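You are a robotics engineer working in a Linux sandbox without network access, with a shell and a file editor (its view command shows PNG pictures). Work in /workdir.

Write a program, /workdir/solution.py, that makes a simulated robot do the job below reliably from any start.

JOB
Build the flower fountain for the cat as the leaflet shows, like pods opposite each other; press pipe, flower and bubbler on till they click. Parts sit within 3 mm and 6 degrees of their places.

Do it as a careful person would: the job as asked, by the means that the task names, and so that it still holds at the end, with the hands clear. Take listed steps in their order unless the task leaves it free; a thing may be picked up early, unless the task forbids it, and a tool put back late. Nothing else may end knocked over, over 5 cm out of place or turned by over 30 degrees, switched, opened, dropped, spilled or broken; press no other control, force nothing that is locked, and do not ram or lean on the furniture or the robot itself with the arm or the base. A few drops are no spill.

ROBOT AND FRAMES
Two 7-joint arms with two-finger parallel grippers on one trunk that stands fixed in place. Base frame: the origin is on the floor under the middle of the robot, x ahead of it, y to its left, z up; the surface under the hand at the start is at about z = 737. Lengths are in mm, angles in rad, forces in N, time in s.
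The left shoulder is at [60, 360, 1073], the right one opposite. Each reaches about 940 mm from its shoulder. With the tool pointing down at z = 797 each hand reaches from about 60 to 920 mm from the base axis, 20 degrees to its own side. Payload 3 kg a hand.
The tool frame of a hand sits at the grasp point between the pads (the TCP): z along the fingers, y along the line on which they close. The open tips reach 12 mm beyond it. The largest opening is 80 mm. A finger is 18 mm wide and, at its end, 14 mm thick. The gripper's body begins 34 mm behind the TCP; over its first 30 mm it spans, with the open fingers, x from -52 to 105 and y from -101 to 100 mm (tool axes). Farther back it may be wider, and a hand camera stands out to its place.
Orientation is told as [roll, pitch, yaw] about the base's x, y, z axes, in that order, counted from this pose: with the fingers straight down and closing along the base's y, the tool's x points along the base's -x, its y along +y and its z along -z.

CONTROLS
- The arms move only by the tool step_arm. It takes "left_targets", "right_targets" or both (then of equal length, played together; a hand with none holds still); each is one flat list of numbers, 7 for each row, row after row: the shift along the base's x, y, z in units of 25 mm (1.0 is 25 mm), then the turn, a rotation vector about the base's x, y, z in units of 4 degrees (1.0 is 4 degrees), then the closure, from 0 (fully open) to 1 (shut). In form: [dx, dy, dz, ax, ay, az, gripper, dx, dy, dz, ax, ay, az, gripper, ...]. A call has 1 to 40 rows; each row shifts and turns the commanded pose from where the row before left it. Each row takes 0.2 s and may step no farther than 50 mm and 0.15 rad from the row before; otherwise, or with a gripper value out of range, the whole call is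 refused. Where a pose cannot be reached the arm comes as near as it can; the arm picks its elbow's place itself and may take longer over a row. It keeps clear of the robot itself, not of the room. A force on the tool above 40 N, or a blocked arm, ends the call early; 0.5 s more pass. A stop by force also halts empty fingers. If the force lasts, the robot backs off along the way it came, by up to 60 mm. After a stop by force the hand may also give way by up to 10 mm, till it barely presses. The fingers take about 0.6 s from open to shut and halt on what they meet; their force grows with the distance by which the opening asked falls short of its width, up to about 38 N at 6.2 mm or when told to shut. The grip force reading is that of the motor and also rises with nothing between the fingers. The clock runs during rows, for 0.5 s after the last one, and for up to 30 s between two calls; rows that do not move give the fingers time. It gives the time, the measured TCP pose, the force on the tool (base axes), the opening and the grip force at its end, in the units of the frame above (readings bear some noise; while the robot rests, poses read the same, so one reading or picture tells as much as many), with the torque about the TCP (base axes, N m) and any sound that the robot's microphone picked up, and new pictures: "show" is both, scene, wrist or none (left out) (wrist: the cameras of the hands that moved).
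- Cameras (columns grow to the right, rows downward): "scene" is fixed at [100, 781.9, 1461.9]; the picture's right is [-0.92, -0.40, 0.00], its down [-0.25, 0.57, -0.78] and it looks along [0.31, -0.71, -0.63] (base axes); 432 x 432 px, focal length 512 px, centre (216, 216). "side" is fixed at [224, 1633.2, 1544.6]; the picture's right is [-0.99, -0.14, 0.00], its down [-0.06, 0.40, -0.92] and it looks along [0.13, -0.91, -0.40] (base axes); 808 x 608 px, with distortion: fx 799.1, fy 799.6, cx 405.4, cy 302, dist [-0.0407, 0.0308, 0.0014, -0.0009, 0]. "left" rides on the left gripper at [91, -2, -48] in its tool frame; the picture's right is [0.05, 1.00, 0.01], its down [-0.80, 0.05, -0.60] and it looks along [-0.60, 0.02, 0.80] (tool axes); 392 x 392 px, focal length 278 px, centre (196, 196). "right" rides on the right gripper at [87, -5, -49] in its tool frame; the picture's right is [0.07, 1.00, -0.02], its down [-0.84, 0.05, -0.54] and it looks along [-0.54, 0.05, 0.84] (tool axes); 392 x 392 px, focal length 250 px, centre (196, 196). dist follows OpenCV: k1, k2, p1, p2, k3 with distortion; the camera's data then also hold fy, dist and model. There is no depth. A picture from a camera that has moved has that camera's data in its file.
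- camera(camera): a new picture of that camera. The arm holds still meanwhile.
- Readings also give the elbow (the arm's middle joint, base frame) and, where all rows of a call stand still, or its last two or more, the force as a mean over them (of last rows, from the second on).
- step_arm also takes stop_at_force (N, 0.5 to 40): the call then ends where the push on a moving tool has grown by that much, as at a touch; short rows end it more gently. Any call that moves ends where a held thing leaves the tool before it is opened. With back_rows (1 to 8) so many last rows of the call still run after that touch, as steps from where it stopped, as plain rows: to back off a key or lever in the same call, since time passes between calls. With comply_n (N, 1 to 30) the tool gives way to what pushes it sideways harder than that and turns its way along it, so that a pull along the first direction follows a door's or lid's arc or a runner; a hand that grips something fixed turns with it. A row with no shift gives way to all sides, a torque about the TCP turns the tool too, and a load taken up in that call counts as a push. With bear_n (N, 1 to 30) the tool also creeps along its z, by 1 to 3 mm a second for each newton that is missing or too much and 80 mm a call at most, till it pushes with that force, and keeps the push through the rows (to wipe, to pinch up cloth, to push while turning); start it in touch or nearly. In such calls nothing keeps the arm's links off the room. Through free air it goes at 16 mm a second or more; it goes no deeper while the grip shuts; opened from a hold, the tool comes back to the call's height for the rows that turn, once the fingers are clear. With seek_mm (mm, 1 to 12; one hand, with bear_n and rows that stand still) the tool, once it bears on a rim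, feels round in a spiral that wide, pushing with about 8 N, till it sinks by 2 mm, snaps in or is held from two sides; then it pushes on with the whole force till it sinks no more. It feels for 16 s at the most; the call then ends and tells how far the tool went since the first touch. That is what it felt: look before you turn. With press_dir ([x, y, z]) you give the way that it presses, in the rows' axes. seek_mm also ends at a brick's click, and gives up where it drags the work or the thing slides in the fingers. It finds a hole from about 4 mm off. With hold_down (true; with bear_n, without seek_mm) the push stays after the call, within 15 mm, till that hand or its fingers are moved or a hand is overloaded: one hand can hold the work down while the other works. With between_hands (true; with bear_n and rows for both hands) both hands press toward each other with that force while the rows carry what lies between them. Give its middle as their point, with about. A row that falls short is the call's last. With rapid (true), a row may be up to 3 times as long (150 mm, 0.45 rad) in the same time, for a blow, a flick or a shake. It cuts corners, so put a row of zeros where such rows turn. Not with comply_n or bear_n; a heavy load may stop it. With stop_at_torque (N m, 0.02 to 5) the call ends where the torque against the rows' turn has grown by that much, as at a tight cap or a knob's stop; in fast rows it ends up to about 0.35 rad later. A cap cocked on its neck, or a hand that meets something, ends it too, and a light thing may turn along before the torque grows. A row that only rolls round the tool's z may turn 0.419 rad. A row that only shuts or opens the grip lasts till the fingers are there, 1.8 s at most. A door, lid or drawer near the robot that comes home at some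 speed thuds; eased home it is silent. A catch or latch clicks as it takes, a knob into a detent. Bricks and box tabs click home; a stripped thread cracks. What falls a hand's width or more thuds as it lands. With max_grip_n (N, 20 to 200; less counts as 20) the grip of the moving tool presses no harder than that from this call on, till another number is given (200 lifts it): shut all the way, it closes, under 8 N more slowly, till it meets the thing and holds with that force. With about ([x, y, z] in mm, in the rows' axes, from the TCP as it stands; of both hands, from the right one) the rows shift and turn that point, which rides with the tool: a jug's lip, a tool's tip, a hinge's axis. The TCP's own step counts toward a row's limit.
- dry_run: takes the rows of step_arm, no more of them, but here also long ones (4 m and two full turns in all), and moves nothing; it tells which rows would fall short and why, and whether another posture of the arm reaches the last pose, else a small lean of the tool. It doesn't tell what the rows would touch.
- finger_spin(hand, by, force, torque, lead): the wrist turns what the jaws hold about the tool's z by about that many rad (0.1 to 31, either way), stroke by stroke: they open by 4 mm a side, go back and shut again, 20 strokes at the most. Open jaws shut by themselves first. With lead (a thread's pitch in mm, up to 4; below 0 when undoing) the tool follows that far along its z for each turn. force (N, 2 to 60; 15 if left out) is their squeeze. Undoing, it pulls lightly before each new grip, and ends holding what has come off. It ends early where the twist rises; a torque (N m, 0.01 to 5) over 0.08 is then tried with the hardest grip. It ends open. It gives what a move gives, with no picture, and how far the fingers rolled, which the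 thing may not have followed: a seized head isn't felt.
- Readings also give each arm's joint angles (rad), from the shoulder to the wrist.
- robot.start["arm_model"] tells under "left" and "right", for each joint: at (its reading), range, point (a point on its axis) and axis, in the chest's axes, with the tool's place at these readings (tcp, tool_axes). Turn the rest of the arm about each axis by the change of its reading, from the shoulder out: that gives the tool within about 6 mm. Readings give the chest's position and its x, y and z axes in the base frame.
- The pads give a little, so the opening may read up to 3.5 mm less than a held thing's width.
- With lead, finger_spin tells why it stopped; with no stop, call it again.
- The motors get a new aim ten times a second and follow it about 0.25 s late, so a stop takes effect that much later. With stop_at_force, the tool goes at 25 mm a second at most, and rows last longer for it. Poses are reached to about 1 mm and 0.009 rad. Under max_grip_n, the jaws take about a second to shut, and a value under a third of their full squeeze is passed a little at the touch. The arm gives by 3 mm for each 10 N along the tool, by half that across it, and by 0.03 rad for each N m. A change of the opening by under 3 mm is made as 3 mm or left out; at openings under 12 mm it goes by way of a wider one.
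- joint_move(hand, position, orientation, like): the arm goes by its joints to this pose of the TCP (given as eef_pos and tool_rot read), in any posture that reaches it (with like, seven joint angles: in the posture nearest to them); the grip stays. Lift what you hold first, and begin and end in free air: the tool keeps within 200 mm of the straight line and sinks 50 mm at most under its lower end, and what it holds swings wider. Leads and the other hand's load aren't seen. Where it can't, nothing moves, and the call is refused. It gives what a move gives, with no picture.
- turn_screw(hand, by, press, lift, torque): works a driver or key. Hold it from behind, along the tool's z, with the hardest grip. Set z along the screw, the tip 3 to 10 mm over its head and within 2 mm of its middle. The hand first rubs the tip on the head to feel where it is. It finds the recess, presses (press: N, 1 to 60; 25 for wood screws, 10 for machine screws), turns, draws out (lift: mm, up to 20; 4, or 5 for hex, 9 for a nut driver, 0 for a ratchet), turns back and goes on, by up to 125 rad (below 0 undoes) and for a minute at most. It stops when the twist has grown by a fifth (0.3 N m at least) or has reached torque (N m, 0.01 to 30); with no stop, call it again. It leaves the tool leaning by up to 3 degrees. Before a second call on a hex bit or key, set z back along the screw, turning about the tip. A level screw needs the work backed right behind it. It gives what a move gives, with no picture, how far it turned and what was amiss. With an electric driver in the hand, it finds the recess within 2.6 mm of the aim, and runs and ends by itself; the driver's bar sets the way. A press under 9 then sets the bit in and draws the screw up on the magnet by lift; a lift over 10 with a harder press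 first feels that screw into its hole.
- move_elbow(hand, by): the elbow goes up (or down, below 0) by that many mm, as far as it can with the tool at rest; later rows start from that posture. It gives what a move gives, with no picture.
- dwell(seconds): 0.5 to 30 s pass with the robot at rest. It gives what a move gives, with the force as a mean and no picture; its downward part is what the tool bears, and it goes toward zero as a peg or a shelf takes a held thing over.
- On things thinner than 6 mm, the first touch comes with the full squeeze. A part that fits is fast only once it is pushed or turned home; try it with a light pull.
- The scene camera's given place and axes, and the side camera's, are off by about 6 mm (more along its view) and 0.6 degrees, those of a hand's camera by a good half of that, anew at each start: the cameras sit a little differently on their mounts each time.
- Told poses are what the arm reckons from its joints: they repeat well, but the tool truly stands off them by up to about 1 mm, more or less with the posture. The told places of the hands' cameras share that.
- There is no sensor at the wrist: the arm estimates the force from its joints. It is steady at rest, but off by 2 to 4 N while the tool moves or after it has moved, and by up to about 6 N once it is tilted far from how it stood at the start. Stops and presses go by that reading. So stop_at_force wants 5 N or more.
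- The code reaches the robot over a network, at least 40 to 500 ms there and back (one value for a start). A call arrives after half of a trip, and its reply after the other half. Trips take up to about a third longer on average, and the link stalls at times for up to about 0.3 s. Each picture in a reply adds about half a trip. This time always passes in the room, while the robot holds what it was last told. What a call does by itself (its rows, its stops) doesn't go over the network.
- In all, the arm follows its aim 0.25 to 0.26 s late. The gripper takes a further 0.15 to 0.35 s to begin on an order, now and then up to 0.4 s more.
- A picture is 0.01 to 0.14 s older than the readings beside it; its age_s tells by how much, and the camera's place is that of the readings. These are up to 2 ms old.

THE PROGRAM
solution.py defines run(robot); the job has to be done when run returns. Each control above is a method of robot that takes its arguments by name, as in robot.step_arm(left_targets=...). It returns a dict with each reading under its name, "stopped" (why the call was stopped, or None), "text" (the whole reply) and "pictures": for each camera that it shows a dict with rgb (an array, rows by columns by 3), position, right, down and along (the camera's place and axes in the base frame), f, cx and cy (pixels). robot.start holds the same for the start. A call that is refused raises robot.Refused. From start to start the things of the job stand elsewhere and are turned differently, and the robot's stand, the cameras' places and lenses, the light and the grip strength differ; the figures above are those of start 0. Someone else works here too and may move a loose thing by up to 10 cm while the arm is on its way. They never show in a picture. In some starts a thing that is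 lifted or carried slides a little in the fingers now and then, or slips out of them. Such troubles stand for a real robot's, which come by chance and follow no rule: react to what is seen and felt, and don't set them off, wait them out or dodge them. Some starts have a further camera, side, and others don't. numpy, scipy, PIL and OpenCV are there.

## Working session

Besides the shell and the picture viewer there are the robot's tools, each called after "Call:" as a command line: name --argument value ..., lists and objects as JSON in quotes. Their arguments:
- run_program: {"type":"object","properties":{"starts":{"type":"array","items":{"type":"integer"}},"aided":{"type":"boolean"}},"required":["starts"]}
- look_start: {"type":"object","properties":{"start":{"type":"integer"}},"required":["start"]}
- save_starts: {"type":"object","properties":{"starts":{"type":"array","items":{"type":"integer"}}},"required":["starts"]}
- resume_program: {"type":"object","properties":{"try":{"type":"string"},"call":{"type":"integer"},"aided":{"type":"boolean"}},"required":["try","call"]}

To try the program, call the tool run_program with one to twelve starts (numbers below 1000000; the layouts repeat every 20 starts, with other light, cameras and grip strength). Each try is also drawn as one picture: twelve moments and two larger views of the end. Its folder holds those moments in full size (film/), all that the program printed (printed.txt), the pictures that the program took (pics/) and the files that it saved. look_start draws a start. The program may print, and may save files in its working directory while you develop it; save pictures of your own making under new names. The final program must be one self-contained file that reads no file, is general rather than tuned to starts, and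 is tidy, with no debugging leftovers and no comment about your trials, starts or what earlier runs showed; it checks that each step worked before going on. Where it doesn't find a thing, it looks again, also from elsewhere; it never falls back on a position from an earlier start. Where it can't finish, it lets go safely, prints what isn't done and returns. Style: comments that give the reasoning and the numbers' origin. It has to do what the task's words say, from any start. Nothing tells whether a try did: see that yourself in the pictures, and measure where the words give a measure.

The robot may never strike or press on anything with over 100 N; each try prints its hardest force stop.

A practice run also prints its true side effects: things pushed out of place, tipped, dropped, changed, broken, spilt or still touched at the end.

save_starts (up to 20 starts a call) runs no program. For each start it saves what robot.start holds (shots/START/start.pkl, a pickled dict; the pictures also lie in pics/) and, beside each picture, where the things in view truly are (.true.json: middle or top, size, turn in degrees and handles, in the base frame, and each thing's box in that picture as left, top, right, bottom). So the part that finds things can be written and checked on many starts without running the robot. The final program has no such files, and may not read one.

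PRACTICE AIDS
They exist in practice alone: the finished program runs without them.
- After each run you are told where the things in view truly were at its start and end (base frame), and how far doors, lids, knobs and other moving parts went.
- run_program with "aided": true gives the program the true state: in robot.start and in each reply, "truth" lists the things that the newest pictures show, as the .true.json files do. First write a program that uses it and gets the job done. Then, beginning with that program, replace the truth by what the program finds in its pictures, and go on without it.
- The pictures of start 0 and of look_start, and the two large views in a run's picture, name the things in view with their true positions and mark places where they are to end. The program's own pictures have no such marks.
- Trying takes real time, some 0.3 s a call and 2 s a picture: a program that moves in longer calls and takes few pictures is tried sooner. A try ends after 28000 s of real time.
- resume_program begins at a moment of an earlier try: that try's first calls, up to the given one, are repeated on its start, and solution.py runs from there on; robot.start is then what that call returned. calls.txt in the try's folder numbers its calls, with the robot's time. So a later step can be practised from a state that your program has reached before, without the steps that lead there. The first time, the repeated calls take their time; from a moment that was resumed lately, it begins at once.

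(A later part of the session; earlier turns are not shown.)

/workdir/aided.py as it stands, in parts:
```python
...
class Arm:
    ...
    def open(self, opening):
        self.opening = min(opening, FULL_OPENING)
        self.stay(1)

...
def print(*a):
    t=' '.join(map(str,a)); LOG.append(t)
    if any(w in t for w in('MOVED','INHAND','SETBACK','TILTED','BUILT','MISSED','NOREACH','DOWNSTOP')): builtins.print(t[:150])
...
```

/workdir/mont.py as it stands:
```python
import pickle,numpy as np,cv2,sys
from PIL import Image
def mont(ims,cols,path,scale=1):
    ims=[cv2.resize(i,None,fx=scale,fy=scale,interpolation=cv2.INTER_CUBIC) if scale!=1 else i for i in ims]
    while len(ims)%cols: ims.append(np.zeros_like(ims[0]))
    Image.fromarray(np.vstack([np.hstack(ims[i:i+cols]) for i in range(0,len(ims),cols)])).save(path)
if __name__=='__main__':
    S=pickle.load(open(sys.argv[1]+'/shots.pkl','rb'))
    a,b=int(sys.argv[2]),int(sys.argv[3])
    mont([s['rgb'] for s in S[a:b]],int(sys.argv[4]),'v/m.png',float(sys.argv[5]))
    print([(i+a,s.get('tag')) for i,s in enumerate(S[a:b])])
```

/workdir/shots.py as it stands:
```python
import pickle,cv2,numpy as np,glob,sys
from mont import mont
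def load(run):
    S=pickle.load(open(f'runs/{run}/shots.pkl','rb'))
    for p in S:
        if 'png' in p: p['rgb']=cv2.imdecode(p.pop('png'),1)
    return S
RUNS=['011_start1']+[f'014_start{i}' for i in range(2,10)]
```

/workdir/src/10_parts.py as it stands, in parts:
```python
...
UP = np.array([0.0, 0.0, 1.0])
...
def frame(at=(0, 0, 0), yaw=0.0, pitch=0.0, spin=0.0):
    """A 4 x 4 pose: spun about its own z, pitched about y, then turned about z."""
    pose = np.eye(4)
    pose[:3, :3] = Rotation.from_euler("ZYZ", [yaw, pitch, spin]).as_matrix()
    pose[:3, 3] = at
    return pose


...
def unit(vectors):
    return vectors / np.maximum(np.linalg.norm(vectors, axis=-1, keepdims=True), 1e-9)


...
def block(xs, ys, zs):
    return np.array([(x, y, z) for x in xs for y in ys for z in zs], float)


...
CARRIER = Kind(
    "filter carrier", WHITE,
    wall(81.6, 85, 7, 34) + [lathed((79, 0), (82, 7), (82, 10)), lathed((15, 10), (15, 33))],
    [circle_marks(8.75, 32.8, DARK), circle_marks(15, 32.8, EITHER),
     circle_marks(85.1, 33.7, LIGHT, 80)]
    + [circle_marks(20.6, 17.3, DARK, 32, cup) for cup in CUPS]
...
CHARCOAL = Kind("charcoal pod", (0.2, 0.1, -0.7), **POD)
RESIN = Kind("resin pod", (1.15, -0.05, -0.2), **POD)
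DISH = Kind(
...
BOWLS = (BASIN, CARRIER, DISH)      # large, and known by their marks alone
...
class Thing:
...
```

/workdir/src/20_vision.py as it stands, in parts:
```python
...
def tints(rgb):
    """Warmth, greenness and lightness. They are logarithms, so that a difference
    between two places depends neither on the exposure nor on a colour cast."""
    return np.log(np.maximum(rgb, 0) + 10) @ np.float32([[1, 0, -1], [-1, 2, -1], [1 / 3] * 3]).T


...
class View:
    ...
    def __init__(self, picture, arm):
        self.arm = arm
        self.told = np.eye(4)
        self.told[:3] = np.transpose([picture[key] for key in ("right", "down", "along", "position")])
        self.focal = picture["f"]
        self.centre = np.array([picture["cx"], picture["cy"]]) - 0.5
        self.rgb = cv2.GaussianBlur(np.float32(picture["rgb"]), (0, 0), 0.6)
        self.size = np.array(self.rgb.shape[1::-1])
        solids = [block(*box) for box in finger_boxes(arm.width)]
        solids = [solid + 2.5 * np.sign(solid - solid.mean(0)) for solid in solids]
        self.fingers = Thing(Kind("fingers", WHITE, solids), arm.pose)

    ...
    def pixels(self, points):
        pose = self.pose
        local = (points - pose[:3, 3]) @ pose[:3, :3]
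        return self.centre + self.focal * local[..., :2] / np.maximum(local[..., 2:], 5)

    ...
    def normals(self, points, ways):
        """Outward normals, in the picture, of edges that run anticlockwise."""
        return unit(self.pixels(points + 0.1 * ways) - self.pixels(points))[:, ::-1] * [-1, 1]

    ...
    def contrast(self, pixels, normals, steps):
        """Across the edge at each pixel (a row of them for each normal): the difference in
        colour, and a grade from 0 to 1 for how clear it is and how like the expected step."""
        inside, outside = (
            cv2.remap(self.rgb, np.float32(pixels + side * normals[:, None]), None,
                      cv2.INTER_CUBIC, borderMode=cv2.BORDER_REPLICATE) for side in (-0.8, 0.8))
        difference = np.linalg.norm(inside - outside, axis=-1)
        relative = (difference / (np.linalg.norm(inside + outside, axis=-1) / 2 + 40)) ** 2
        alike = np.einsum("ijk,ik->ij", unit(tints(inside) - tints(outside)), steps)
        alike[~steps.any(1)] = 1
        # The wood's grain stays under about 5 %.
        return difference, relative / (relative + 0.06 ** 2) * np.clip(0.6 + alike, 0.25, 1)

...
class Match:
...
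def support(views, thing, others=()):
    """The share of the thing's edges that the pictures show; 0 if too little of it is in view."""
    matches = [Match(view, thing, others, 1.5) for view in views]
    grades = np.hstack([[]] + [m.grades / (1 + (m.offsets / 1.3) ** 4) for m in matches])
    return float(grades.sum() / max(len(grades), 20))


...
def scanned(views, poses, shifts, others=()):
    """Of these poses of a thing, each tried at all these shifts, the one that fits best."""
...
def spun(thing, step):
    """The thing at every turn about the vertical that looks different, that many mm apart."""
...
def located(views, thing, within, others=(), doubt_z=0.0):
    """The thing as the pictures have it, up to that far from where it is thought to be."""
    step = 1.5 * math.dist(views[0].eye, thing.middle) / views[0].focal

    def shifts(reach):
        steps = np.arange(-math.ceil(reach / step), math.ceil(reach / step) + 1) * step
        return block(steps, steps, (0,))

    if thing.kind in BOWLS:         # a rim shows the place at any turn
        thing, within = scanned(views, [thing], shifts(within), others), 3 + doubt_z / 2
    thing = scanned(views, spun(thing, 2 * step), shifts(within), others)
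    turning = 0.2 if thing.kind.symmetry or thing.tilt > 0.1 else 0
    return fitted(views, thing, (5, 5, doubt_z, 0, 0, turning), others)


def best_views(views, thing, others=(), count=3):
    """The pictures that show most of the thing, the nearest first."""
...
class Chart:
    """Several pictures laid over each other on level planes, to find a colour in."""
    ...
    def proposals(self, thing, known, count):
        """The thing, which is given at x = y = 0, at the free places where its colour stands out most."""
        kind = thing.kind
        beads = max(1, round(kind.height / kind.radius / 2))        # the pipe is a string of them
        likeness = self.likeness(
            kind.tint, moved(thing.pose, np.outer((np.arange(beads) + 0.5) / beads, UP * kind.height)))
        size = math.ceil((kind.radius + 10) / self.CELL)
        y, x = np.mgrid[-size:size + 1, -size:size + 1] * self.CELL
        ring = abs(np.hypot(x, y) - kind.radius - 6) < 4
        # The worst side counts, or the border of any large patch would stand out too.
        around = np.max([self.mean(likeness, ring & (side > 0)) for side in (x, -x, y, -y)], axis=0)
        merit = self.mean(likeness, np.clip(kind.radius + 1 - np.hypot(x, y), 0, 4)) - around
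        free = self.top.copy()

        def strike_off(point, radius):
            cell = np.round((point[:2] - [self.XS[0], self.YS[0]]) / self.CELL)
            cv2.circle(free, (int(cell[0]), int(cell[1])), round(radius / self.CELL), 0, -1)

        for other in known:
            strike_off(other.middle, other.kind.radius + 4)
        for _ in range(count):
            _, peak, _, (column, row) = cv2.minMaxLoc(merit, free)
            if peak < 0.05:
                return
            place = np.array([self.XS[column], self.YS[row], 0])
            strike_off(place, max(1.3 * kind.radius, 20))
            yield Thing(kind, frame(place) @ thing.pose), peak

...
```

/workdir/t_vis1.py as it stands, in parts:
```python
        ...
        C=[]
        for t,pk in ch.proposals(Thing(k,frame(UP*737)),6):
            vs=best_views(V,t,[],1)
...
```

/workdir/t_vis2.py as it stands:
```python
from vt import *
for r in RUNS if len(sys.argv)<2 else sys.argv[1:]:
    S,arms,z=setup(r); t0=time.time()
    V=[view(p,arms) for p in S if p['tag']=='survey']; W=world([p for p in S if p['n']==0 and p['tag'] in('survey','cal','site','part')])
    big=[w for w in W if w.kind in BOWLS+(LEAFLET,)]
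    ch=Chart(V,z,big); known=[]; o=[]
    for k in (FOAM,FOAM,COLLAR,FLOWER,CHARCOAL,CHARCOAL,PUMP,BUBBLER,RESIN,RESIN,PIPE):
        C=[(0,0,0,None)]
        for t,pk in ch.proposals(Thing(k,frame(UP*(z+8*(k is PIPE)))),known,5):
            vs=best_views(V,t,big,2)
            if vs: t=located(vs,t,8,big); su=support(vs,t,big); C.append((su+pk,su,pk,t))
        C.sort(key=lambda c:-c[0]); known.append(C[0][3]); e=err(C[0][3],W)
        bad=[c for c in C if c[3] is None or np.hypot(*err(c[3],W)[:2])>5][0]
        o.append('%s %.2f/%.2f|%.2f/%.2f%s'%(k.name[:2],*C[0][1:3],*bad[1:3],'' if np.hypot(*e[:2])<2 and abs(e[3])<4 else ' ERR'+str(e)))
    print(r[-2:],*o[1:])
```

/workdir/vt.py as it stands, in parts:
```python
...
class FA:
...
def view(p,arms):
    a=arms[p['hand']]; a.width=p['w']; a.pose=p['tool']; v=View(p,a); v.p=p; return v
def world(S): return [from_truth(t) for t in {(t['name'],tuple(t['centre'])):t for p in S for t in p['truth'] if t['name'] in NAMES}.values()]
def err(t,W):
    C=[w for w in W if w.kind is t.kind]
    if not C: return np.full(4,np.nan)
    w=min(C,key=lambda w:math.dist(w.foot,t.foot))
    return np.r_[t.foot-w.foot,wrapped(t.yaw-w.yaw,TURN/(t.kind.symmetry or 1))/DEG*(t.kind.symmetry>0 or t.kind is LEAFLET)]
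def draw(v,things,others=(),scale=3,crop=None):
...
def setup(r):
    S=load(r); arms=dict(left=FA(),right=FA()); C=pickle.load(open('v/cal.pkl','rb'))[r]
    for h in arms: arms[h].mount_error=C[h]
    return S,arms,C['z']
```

View /workdir/start0/pics/000_scene.png

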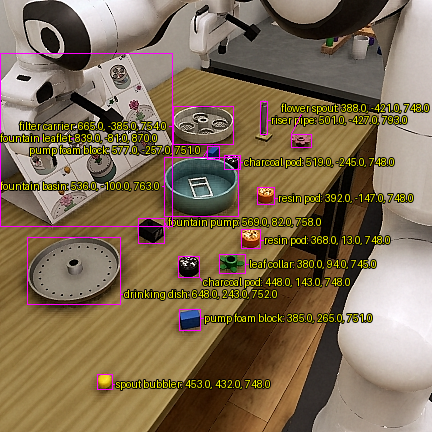

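```bash
cd /workdir && sed -i 's/ch.proposals(Thing(k,frame(UP\*737)),6)/ch.proposals(Thing(k,frame(UP*737)),[],6)/' t_vis1.py && python t_vis1.py 2>&1 | tail -70
```

```text
011_start1 table 747.0
   basin ['0.95/0.50', '0.38/0.46', '0.60/0.42', '0.20/0.18', '0.21/0.16']
   filter carrier ['0.36/0.47', '0.37/0.41', '0.95/0.36', '0.18/0.17', '0.31/0.12']
   drinking dish ['0.47/0.62', '0.99/0.61', '0.31/0.51', '0.18/0.15', '0.20/0.14']
   left 11 [-0.4  -2.36  4.98] [ 0.11 -0.2  -0.22] [-0.7   0.9  -0.85  0.03] [ 0.35  0.46 -0.85 -0.28] [-0.26  0.2  -0.85  0.28] [0.94 0.9  0.96]
   right 12 [-3.45 -1.38  3.43] [-0.2 -0.1 -0.4] [-0.64  0.55 -0.64 -0.03] [-0.06  0.64 -0.64 -0.53] [-0.09  0.4  -0.64  0.23] [0.92 0.92 0.87]
   leaflet [ 2.66  1.06 -0.75  0.1 ] 0.78 15.1s
014_start2 table 731.0
   basin ['0.97/0.66', '0.48/0.31', '0.37/0.25', '0.15/0.14', '0.21/0.11', '0.32/0.07']
   filter carrier ['0.94/0.44', '0.35/0.41', '0.34/0.37', '0.11/0.26', '0.32/0.24', '0.14/0.18']
   drinking dish ['0.97/0.71', '0.48/0.56', '0.42/0.45', '0.12/0.26', '0.37/0.22', '0.29/0.20']
   left 11 [ 0.41  2.65 -3.29] [ 0.    0.19 -0.15] [ 0.41  0.33 -0.03 -0.17] [ 0.51  0.11 -0.03 -0.32] [ 0.02 -0.35 -0.03 -0.21] [0.94 0.91 0.92]
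   right 12 [ 2.55 -1.52  8.26] [0.17 0.04 0.35] [-0.43  0.86 -0.84 -0.08] [-0.75  1.39 -0.84 -0.38] [-0.4   0.4  -0.84 -0.2 ] [0.93 0.83 0.92]
   leaflet [ 3.98  4.05 -0.44 -0.36] 0.66 14.6s
014_start3 table 744.0
   basin ['0.39/0.46', '0.54/0.44', '0.96/0.38', '0.22/0.14', '0.38/0.12', '0.28/0.11']
   filter carrier ['0.33/0.39', '0.34/0.36', '0.33/0.35', '0.27/0.13', '0.19/0.12']
   drinking dish ['0.98/0.68', '0.50/0.60', '0.33/0.35', '0.26/0.18', '0.07/0.15']
   left 12 [1.52 0.43 4.29] [-0.06 -0.13 -0.86] [-0.33 -0.18  0.05 -0.22] [ 32.17  -2.09   0.05 -41.92] [-0.3  -0.44  0.05 -0.1 ] [0.95 0.33 0.87]
   right 12 [1.71 0.79 2.84] [-0.29  0.21  0.27] [-0.03 -1.02 -0.91 -0.42] [ 27.6   -6.68  -0.91 -34.23] [ 0.11 -0.61 -0.91 -0.12] [0.94 0.38 0.92]
   leaflet [ 3.77 -1.51 -0.43  0.22] 0.68 13.9s
014_start4 table 748.0
   basin ['0.35/0.47', '0.96/0.42', '0.57/0.37', '0.20/0.13', '0.22/0.08', '0.23/0.08']
   filter carrier ['0.32/0.42', '0.33/0.42', '0.93/0.31', '0.18/0.20', '0.28/0.16', '0.15/0.10']
   drinking dish ['0.98/0.66', '0.29/0.49', '0.46/0.48', '0.08/0.25', '0.25/0.17', '0.19/0.09']
   left 12 [ 2.11 -2.82  1.87] [ 0.12 -0.32  0.21] [ 0.21  0.11 -1.29 -0.19] [-0.27  0.18 -0.29 -0.32] [ 0.72 -0.11 -0.29 -0.01] [0.93 0.88 0.81]
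   right 12 [-2.03 -1.06  1.32] [ 0.22  0.27 -0.03] [-0.18  0.15 -0.85 -0.35] [ 0.03  0.83  0.15 -0.54] [-0.05  0.46  0.15 -0.2 ] [0.93 0.87 0.98]
   leaflet [ 4.62  1.82 -0.07  0.19] 0.73 17.0s
014_start5 table 739.0
   basin ['0.95/0.36', '0.35/0.34', '0.50/0.33', '0.21/0.15', '0.22/0.08', '0.29/0.08']
   filter carrier ['0.24/0.45', '0.87/0.35', '0.35/0.32', '0.19/0.26', '0.30/0.18', '0.27/0.13']
   drinking dish ['0.91/0.67', '0.54/0.43', '0.39/0.29', '0.15/0.24', '0.27/0.15', '0.25/0.14']
   left 7 [-1.12  3.48 -0.01] [ 0.33 -0.52  0.04] [-0.15  0.57 -1.38 -0.27] [ 0.16  0.22 -1.38 -0.  ] [ 0.2   1.47 -1.38  0.13] [0.94 0.84 0.88]
   right 12 [-3.87 -0.25 -0.65] [ 0.13 -0.    0.37] [-0.09 -0.29 -1.15 -0.53] [ 3.55  1.1  -1.15 -4.65] [ 0.18  0.34 -1.15 -0.16] [0.91 0.86 0.89]
   leaflet [ 6.71  0.15 -1.27 -0.43] 0.65 10.4s
014_start6 table 731.0
   basin ['0.28/0.66', '0.41/0.54', '0.96/0.52', '0.29/0.22', '0.35/0.20', '0.13/0.18']
   filter carrier ['0.33/0.53', '0.93/0.42', '0.31/0.38', '0.24/0.21', '0.06/0.20']
   drinking dish ['0.99/0.86', '0.52/0.65', '0.38/0.49', '0.23/0.21', '0.08/0.21']
   left 11 [ 1.75 -2.65  0.87] [ 0.31  0.14 -0.09] [-0.28  0.12 -0.46 -0.34] [ 0.17 -0.   -0.46 -0.04] [ 0.23  0.14 -0.46  0.07] [0.94 0.9  0.97]
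   right 11 [0.28 1.23 5.31] [0.28 0.2  0.18] [-0.26 -0.34 -0.73 -0.06] [-1.11 -0.23 -0.73  0.23] [-1.16 -0.46 -0.73  5.58] [0.91 0.83 0.5 ]
   leaflet [ 3.15  2.64 -0.59 -0.09] 0.78 17.2s
014_start7 table 742.0
   basin ['0.98/0.52', '0.61/0.37', '0.39/0.26', '0.17/0.14', '0.21/0.12']
   filter carrier ['0.91/0.51', '0.33/0.47', '0.33/0.44', '0.20/0.25', '0.18/0.18', '0.34/0.16']
   drinking dish ['0.56/0.76', '0.99/0.58', '0.35/0.50', '0.11/0.24', '0.15/0.15', '0.32/0.13']
   left 11 [-0.23 -0.31 -2.3 ] [-0.08  0.16 -0.37] [ 0.17 -0.12 -1.41  0.4 ] [-0.45 -0.66 -1.41 -0.46] [ 0.13 -0.45 -1.41  0.28] [0.92 0.9  0.89]
   right 12 [-0.78 -4.27  8.14] [-0.06  0.07 -0.27] [ 0.76 -0.93 -0.69  0.26] [ 0.74 -0.98 -0.69 -1.03] [-0.22 -1.01 -0.69 -0.04] [0.93 0.83 0.94]
   leaflet [ 2.9  -1.12 -1.05 -0.11] 0.69 15.7s
014_start8 table 738.0
   basin ['0.96/0.39', '0.37/0.27', '0.63/0.22', '0.33/0.14', '0.19/0.11', '0.36/0.08']
   filter carrier ['0.36/0.57', '0.90/0.32', '0.38/0.31', '0.17/0.22', '0.22/0.22', '0.36/0.17']
   drinking dish ['0.99/0.80', '0.55/0.49', '0.49/0.27', '0.17/0.21', '0.16/0.21', '0.34/0.10']
   left 12 [ 2.97 -0.48 -0.88] [-0.3  -0.07  0.2 ] [ 0.72 -0.37 -1.41 -0.59] [ 1.58 -2.04 -1.41  0.14] [ 0.68  0.54 -1.41  0.27] [0.92 0.88 0.99]
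   right 9 [ 1.98 -2.22 10.67] [ 0.11 -0.39 -0.08] [ 0.34 -0.61 -1.39 -0.61] [ 0.45 -0.81 -1.39  0.37] [ 0.6  -0.67 -1.39 -1.04] [0.92 0.88 0.61]
   leaflet [ 5.24 -1.29 -1.4  -0.44] 0.62 13.2s
014_start9 table 748.0
   basin ['0.35/0.38', '0.97/0.35', '0.69/0.26', '0.34/0.11', '0.36/0.10', '0.20/0.10']
   filter carrier ['0.32/0.46', '0.33/0.32', '0.92/0.29', '0.23/0.23', '0.24/0.19', '0.12/0.16']
   drinking dish ['0.98/0.63', '0.58/0.40', '0.32/0.35', '0.20/0.23', '0.29/0.19', '0.26/0.18']
   left 9 [-0.25  1.86 -2.42] [ 0.08 -0.06 -0.09] [-0.87  0.83 -1.64  0.39] [ 0.17  0.02 -1.64  0.45] [-0.91  0.96 -1.64 -0.42] [0.94 0.91 0.89]
   right 12 [-0.14 -0.01  5.21] [-0.19 -0.05  0.16] [ 0.37 -0.22 -0.68  0.31] [ 2.12 -0.42 -0.68  0.53] [ 0.63 -0.36 -0.68 -0.56] [0.93 0.82 0.96]
   leaflet [ 4.   -5.25 -1.16  0.06] 0.72 13.8s
```

```bash
cd /workdir && cat > /tmp/a.py <<'E'
from vt import *
r='014_start3'
S=load(r); arms=dict(left=FA(),right=FA())
V=[view(p,arms) for p in S if p['tag']=='survey']; W=world([p for p in S if p['tag'] in('survey','cal')])
ch=Chart(V,737)
for t,pk in ch.proposals(Thing(CARRIER,frame(UP*737)),[],6):
    vs=best_views(V,t,[],3); print(err(t,W),pk,[V.index(v) for v in vs], [(err(u,W),round(support([v],u),2)) for v in vs for u in [located([v],t,30,[],10)]])
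mont([v.p['rgb'] for v in V],4,'v/m.png')
E
PYTHONPATH=. python /tmp/a.py
```

```text
Traceback (most recent call last):
  File "/tmp/a.py", line 1, in <module>
    from vt import *
  File "/workdir/vt.py", line 3, in <module>
    exec(''.join(open(f'src/{n}.py').read() for n in('10_parts','20_vision','30_arm')))
    ~~~~^^^^^^^^^^^^^^^^^^^^^^^^^^^^^^^^^^^^^^^^^^^^^^^^^^^^^^^^^^^^^^^^^^^^^^^^^^^^^^^
  File "<string>", line 10, in <module>
ModuleNotFoundError: No module named 'cv2'
```

View /workdir/v/m.png

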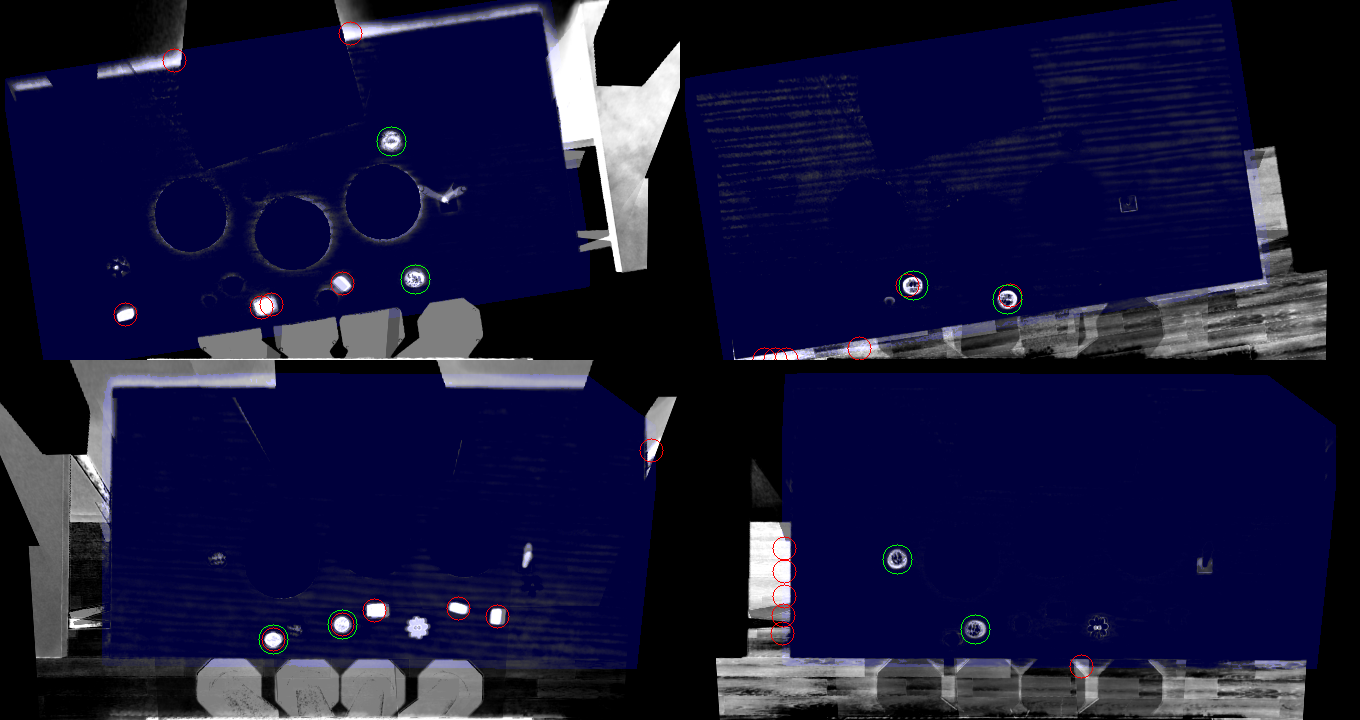

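```bash
cd /workdir && cp /tmp/a.py a.py && python a.py
```

```text
[  56.5 -461.5   -7.    41. ] 0.39119529724121094 [7, 6, 4] [(array([  54.59, -459.65,   -8.34,   41.23]), 0.33), (array([  57.6 , -466.97,  -12.31,  -10.37]), 0.29), (array([  58.95, -456.5 ,  -12.96,   22.22]), 0.32)]
[ 4.  -1.5 -7.  41. ] 0.3632553815841675 [2, 1] [(array([ 31.14,   4.28, -10.22, -35.04]), 0.34), (array([-2.16, -3.26,  4.83, -1.32]), 0.9)]
[  41.5 -219.    -7.    41. ] 0.3518206775188446 [6, 5, 2] [(array([  51.13, -249.06,  -20.23,  -25.4 ]), 0.33), (array([  57.54, -202.37,   -2.91,  -23.58]), 0.34), (array([  28.26, -253.19,   -5.92,  -38.52]), 0.33)]
[ 361.5 -914.    -7.    41. ] 0.1372462809085846 [] []
[274. -84.  -7.  41.] 0.12995696067810059 [2, 6] [(array([239.07, -70.06,  -8.51,  36.3 ]), 0.27), (array([305.88, -72.34, -12.5 , -29.79]), 0.2)]
[-133.5 -296.5   -7.    41. ] 0.12056030333042145 [5, 4] [(array([-145.8 , -326.34,   -0.1 ,  -13.6 ]), 0.19), (array([-158.  , -315.3 ,  -11.62,  -44.35]), 0.17)]
```

View /workdir/v/m.png

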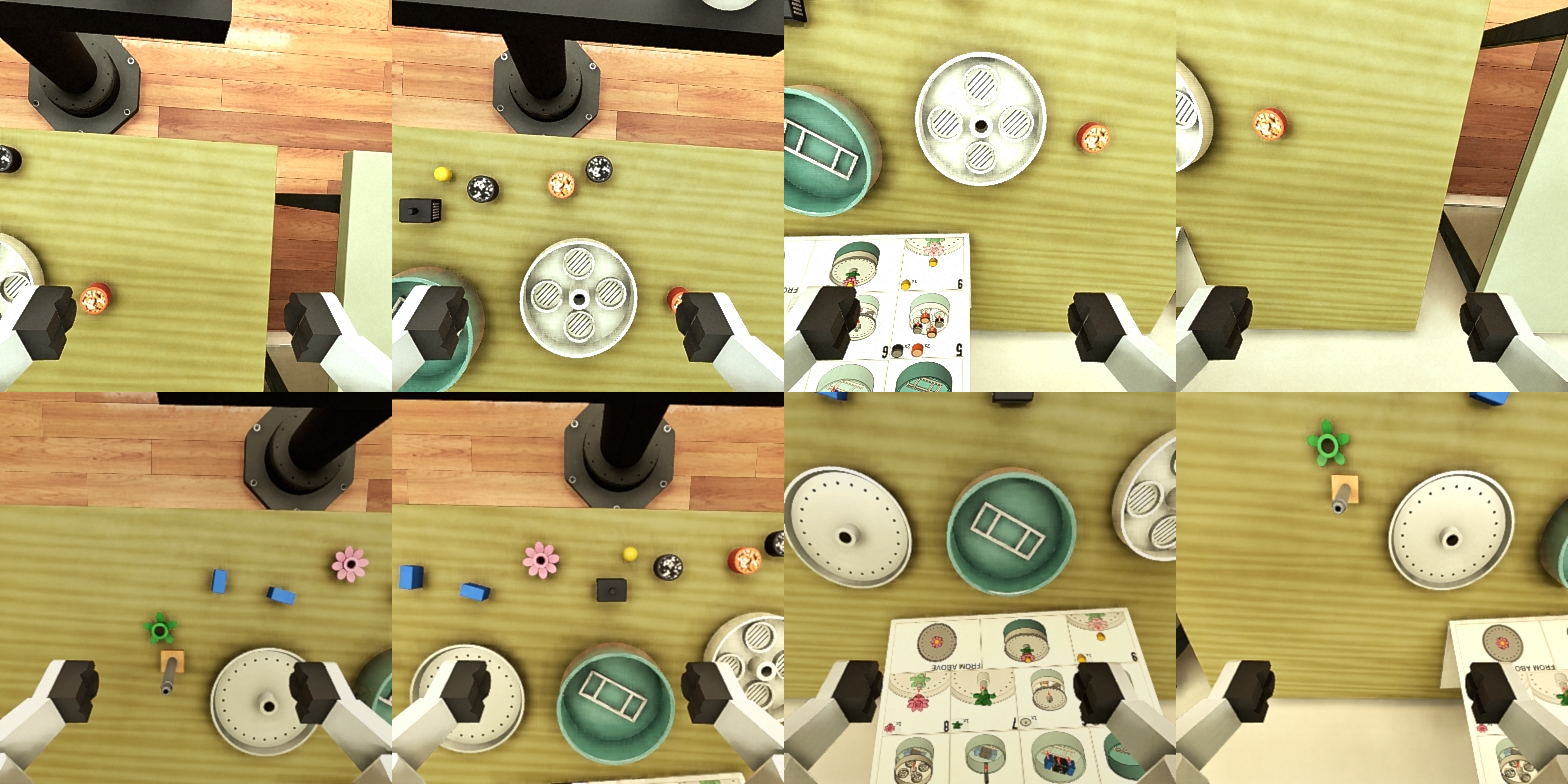

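```bash
cd /workdir && cat > a.py <<'E'
from vt import *
I=[];J=[]
for r in RUNS:
    S,arms,z=setup(r)
    V=[view(p,arms) for p in S if p['tag']=='survey']; W=world([p for p in S if p['n']==0 and p['tag'] in('survey','cal')])
    for w in W:
        if w.kind is RESIN:
            vs=best_views(V,w,[],2); t=located(vs,w,5)
            v=vs[0]; im=cv2.resize(v.p['rgb'],None,fx=3,fy=3,interpolation=cv2.INTER_CUBIC); c=(v.pixels(t.middle)+.5)*3
            I.append(cv2.getRectSubPix(im,(170,170),tuple(map(float,c.round())))); J.append(draw(v,[t],(),3,170))
mont(I[:9]+J[:9]+I[9:18]+J[9:18],9,'v/m.png')
E
python a.py
```

```text
(no output)
```

View /workdir/v/m.png

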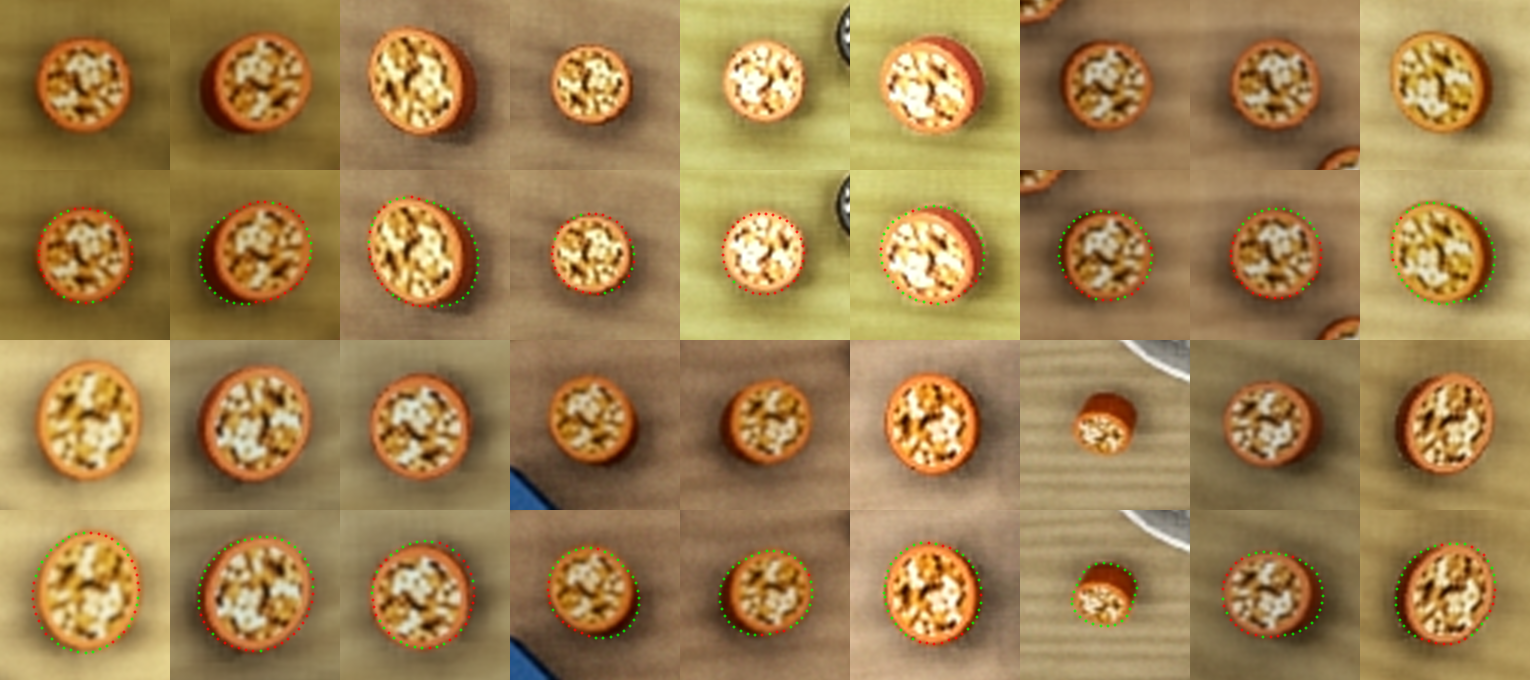

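```bash
cd /workdir && python - <<'E'
s=open('src/20_vision.py').read()
s=s.replace('''        self.size = np.array(self.rgb.shape[1::-1])
''','''        self.hues = tints(cv2.GaussianBlur(self.rgb, (0, 0), 1.0))[..., :2].copy()
        self.size = np.array(self.rgb.shape[1::-1])
''')
old=s[s.index('        inside, outside = (\n'):s.index('        alike[~steps.any(1)] = 1')]
new='''        def sides(image, distance, interpolation):
            return (cv2.remap(image, np.float32(pixels + side * normals[:, None]), None, interpolation,
                              borderMode=cv2.BORDER_REPLICATE) for side in (-distance, distance))

        inside, outside = sides(self.rgb, 0.8, cv2.INTER_CUBIC)
        difference = np.linalg.norm(inside - outside, axis=-1)
        level = np.linalg.norm(inside + outside, axis=-1) / 2 + 40
        relative = (difference / level) ** 2
        # The cameras blur hue more than lightness, so hue is taken farther from the edge.
        seen = np.dstack([np.subtract(*sides(self.hues, 2.0, cv2.INTER_LINEAR)),
                          (inside - outside).sum(-1) / level])
        alike = np.einsum("ijk,ik->ij", unit(seen), steps)
'''
s=s.replace(old,new)
old=s[s.index('    def shifts(reach):'):s.index('    thing = scanned(views, spun(')]
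new='''    def shifts(reach, heights=(0,)):
        steps = np.arange(-math.ceil(reach / step), math.ceil(reach / step) + 1) * step
        return block(steps, steps, heights)

    if thing.kind in BOWLS:         # a rim shows the place at any turn
        thing, within = scanned(views, [thing], shifts(within, {-doubt_z, 0, doubt_z}), others), 4
'''
s=s.replace(old,new)
s=s.replace('''        size = math.ceil((kind.radius + 10) / self.CELL)
''','''        # Closing fills in the pods' speckles and the gaps between petals.
        likeness = cv2.morphologyEx(likeness, cv2.MORPH_CLOSE, np.ones((5, 5)))
        size = math.ceil((kind.radius + 10) / self.CELL)
''')
open('src/20_vision.py','w').write(s)
s=open('src/10_parts.py').read()
s=s.replace('(1.15, -0.05, -0.2)','(1.1, -0.05, 0.0)')
open('src/10_parts.py','w').write(s)
E
time python t_vis2.py
```

```text
t1 fo 0.96/0.59|0.71/0.30 le 0.94/0.68|0.00/0.00 fl 0.90/0.75|0.59/0.27 ch 0.99/0.70|0.49/0.49 ch 0.99/0.68|0.49/0.49 pu 0.88/0.68|0.72/0.46 bu 0.81/0.85|0.52/0.24 re 0.79/0.22|0.32/0.11 re 0.78/0.23|0.32/0.11 pi 0.89/0.34|0.29/0.11
t2 fo 0.95/0.58|0.70/0.17 le 0.91/0.66|0.36/0.07 fl 0.91/0.62|0.00/0.00 ch 0.99/0.65|0.48/0.54 ch 0.97/0.64|0.48/0.54 pu 0.87/0.57|0.57/0.18 bu 0.90/0.83|0.44/0.23 re 0.77/0.42|0.44/0.24 re 0.69/0.49|0.44/0.24 pi 0.78/0.38|0.68/0.15
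t3 fo 0.95/0.62|0.71/0.28 le 0.92/0.64|0.00/0.00 fl 0.89/0.74|0.59/0.26 ch 0.98/0.79|0.58/0.61 ch 0.97/0.80|0.58/0.61 pu 0.91/0.66|0.40/0.24 bu 0.84/0.76|0.33/0.19 re 0.67/0.31|0.35/0.21 re 0.56/0.29|0.35/0.21 pi 0.84/0.53|0.40/0.09
t4 fo 0.87/0.62|0.72/0.29 le 0.89/0.63|0.37/0.11 fl 0.86/0.78|0.22/0.07 ch 0.99/0.76|0.48/0.45 ch 0.99/0.65|0.48/0.45 pu 0.81/0.73|0.54/0.33 bu 0.60/0.87|0.74/0.23 re 0.80/0.58|0.00/0.00 re 0.64/0.55|0.00/0.00 pi 0.83/0.58|0.53/0.54
t5 fo 0.91/0.59|0.57/0.19 le 0.83/0.68|0.00/0.00 fl 0.89/0.77|0.34/0.06 ch 0.98/0.75|0.69/0.65 ch 0.98/0.72|0.69/0.65 pu 0.84/0.71|0.50/0.36 bu 0.85/0.81|0.58/0.24 re 0.77/0.17|0.49/0.14 re 0.65/0.25|0.49/0.14 pi 0.92/0.51|0.39/0.26
t6 fo 0.91/0.64|0.69/0.33 le 0.94/0.65|0.00/0.00 fl 0.89/0.74|0.26/0.09 ch 0.99/0.56|0.50/0.42 ch 0.94/0.60|0.50/0.42 pu 0.98/0.67|0.47/0.30 bu 0.91/0.86|0.63/0.17 re 0.77/0.48|0.43/0.32 re 0.67/0.46|0.43/0.32 pi 0.80/0.50|0.36/0.27
t7 fo 0.93/0.64|0.68/0.21 le 0.91/0.63|0.26/0.05 fl 0.87/0.81|0.00/0.00 ch 0.99/0.60|0.54/0.43 ch 0.97/0.51|0.54/0.43 pu 0.82/0.65|0.46/0.25 bu 0.76/0.89|0.59/0.23 re 0.85/0.48|0.30/0.37 re 0.81/0.47|0.30/0.37 pi 0.84/0.55|0.40/0.26
t8 fo 0.92/0.72|0.64/0.20 le 0.90/0.69|0.00/0.00 fl 0.86/0.83|0.32/0.05 ch 0.99/0.59|0.55/0.41 ch 0.99/0.56|0.55/0.41 pu 0.87/0.51|0.53/0.28 bu 0.90/0.77|0.67/0.34 re 0.74/0.67|0.35/0.23 re 0.87/0.36|0.35/0.23 pi 0.88/0.44|0.62/0.31
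t9 fo 0.94/0.74|0.65/0.28 le 0.89/0.61|0.24/0.05 fl 0.94/0.85|0.54/0.07 ch 0.99/0.65|0.50/0.44 ch 0.94/0.67|0.50/0.44 pu 0.82/0.63|0.55/0.31 bu 0.94/0.83|0.58/0.21 re 0.77/0.45|0.39/0.15 re 0.81/0.32|0.39/0.15 pi 0.78/0.54|0.51/0.30
real	0m22.705s
user	0m24.671s
sys	0m0.423s
```

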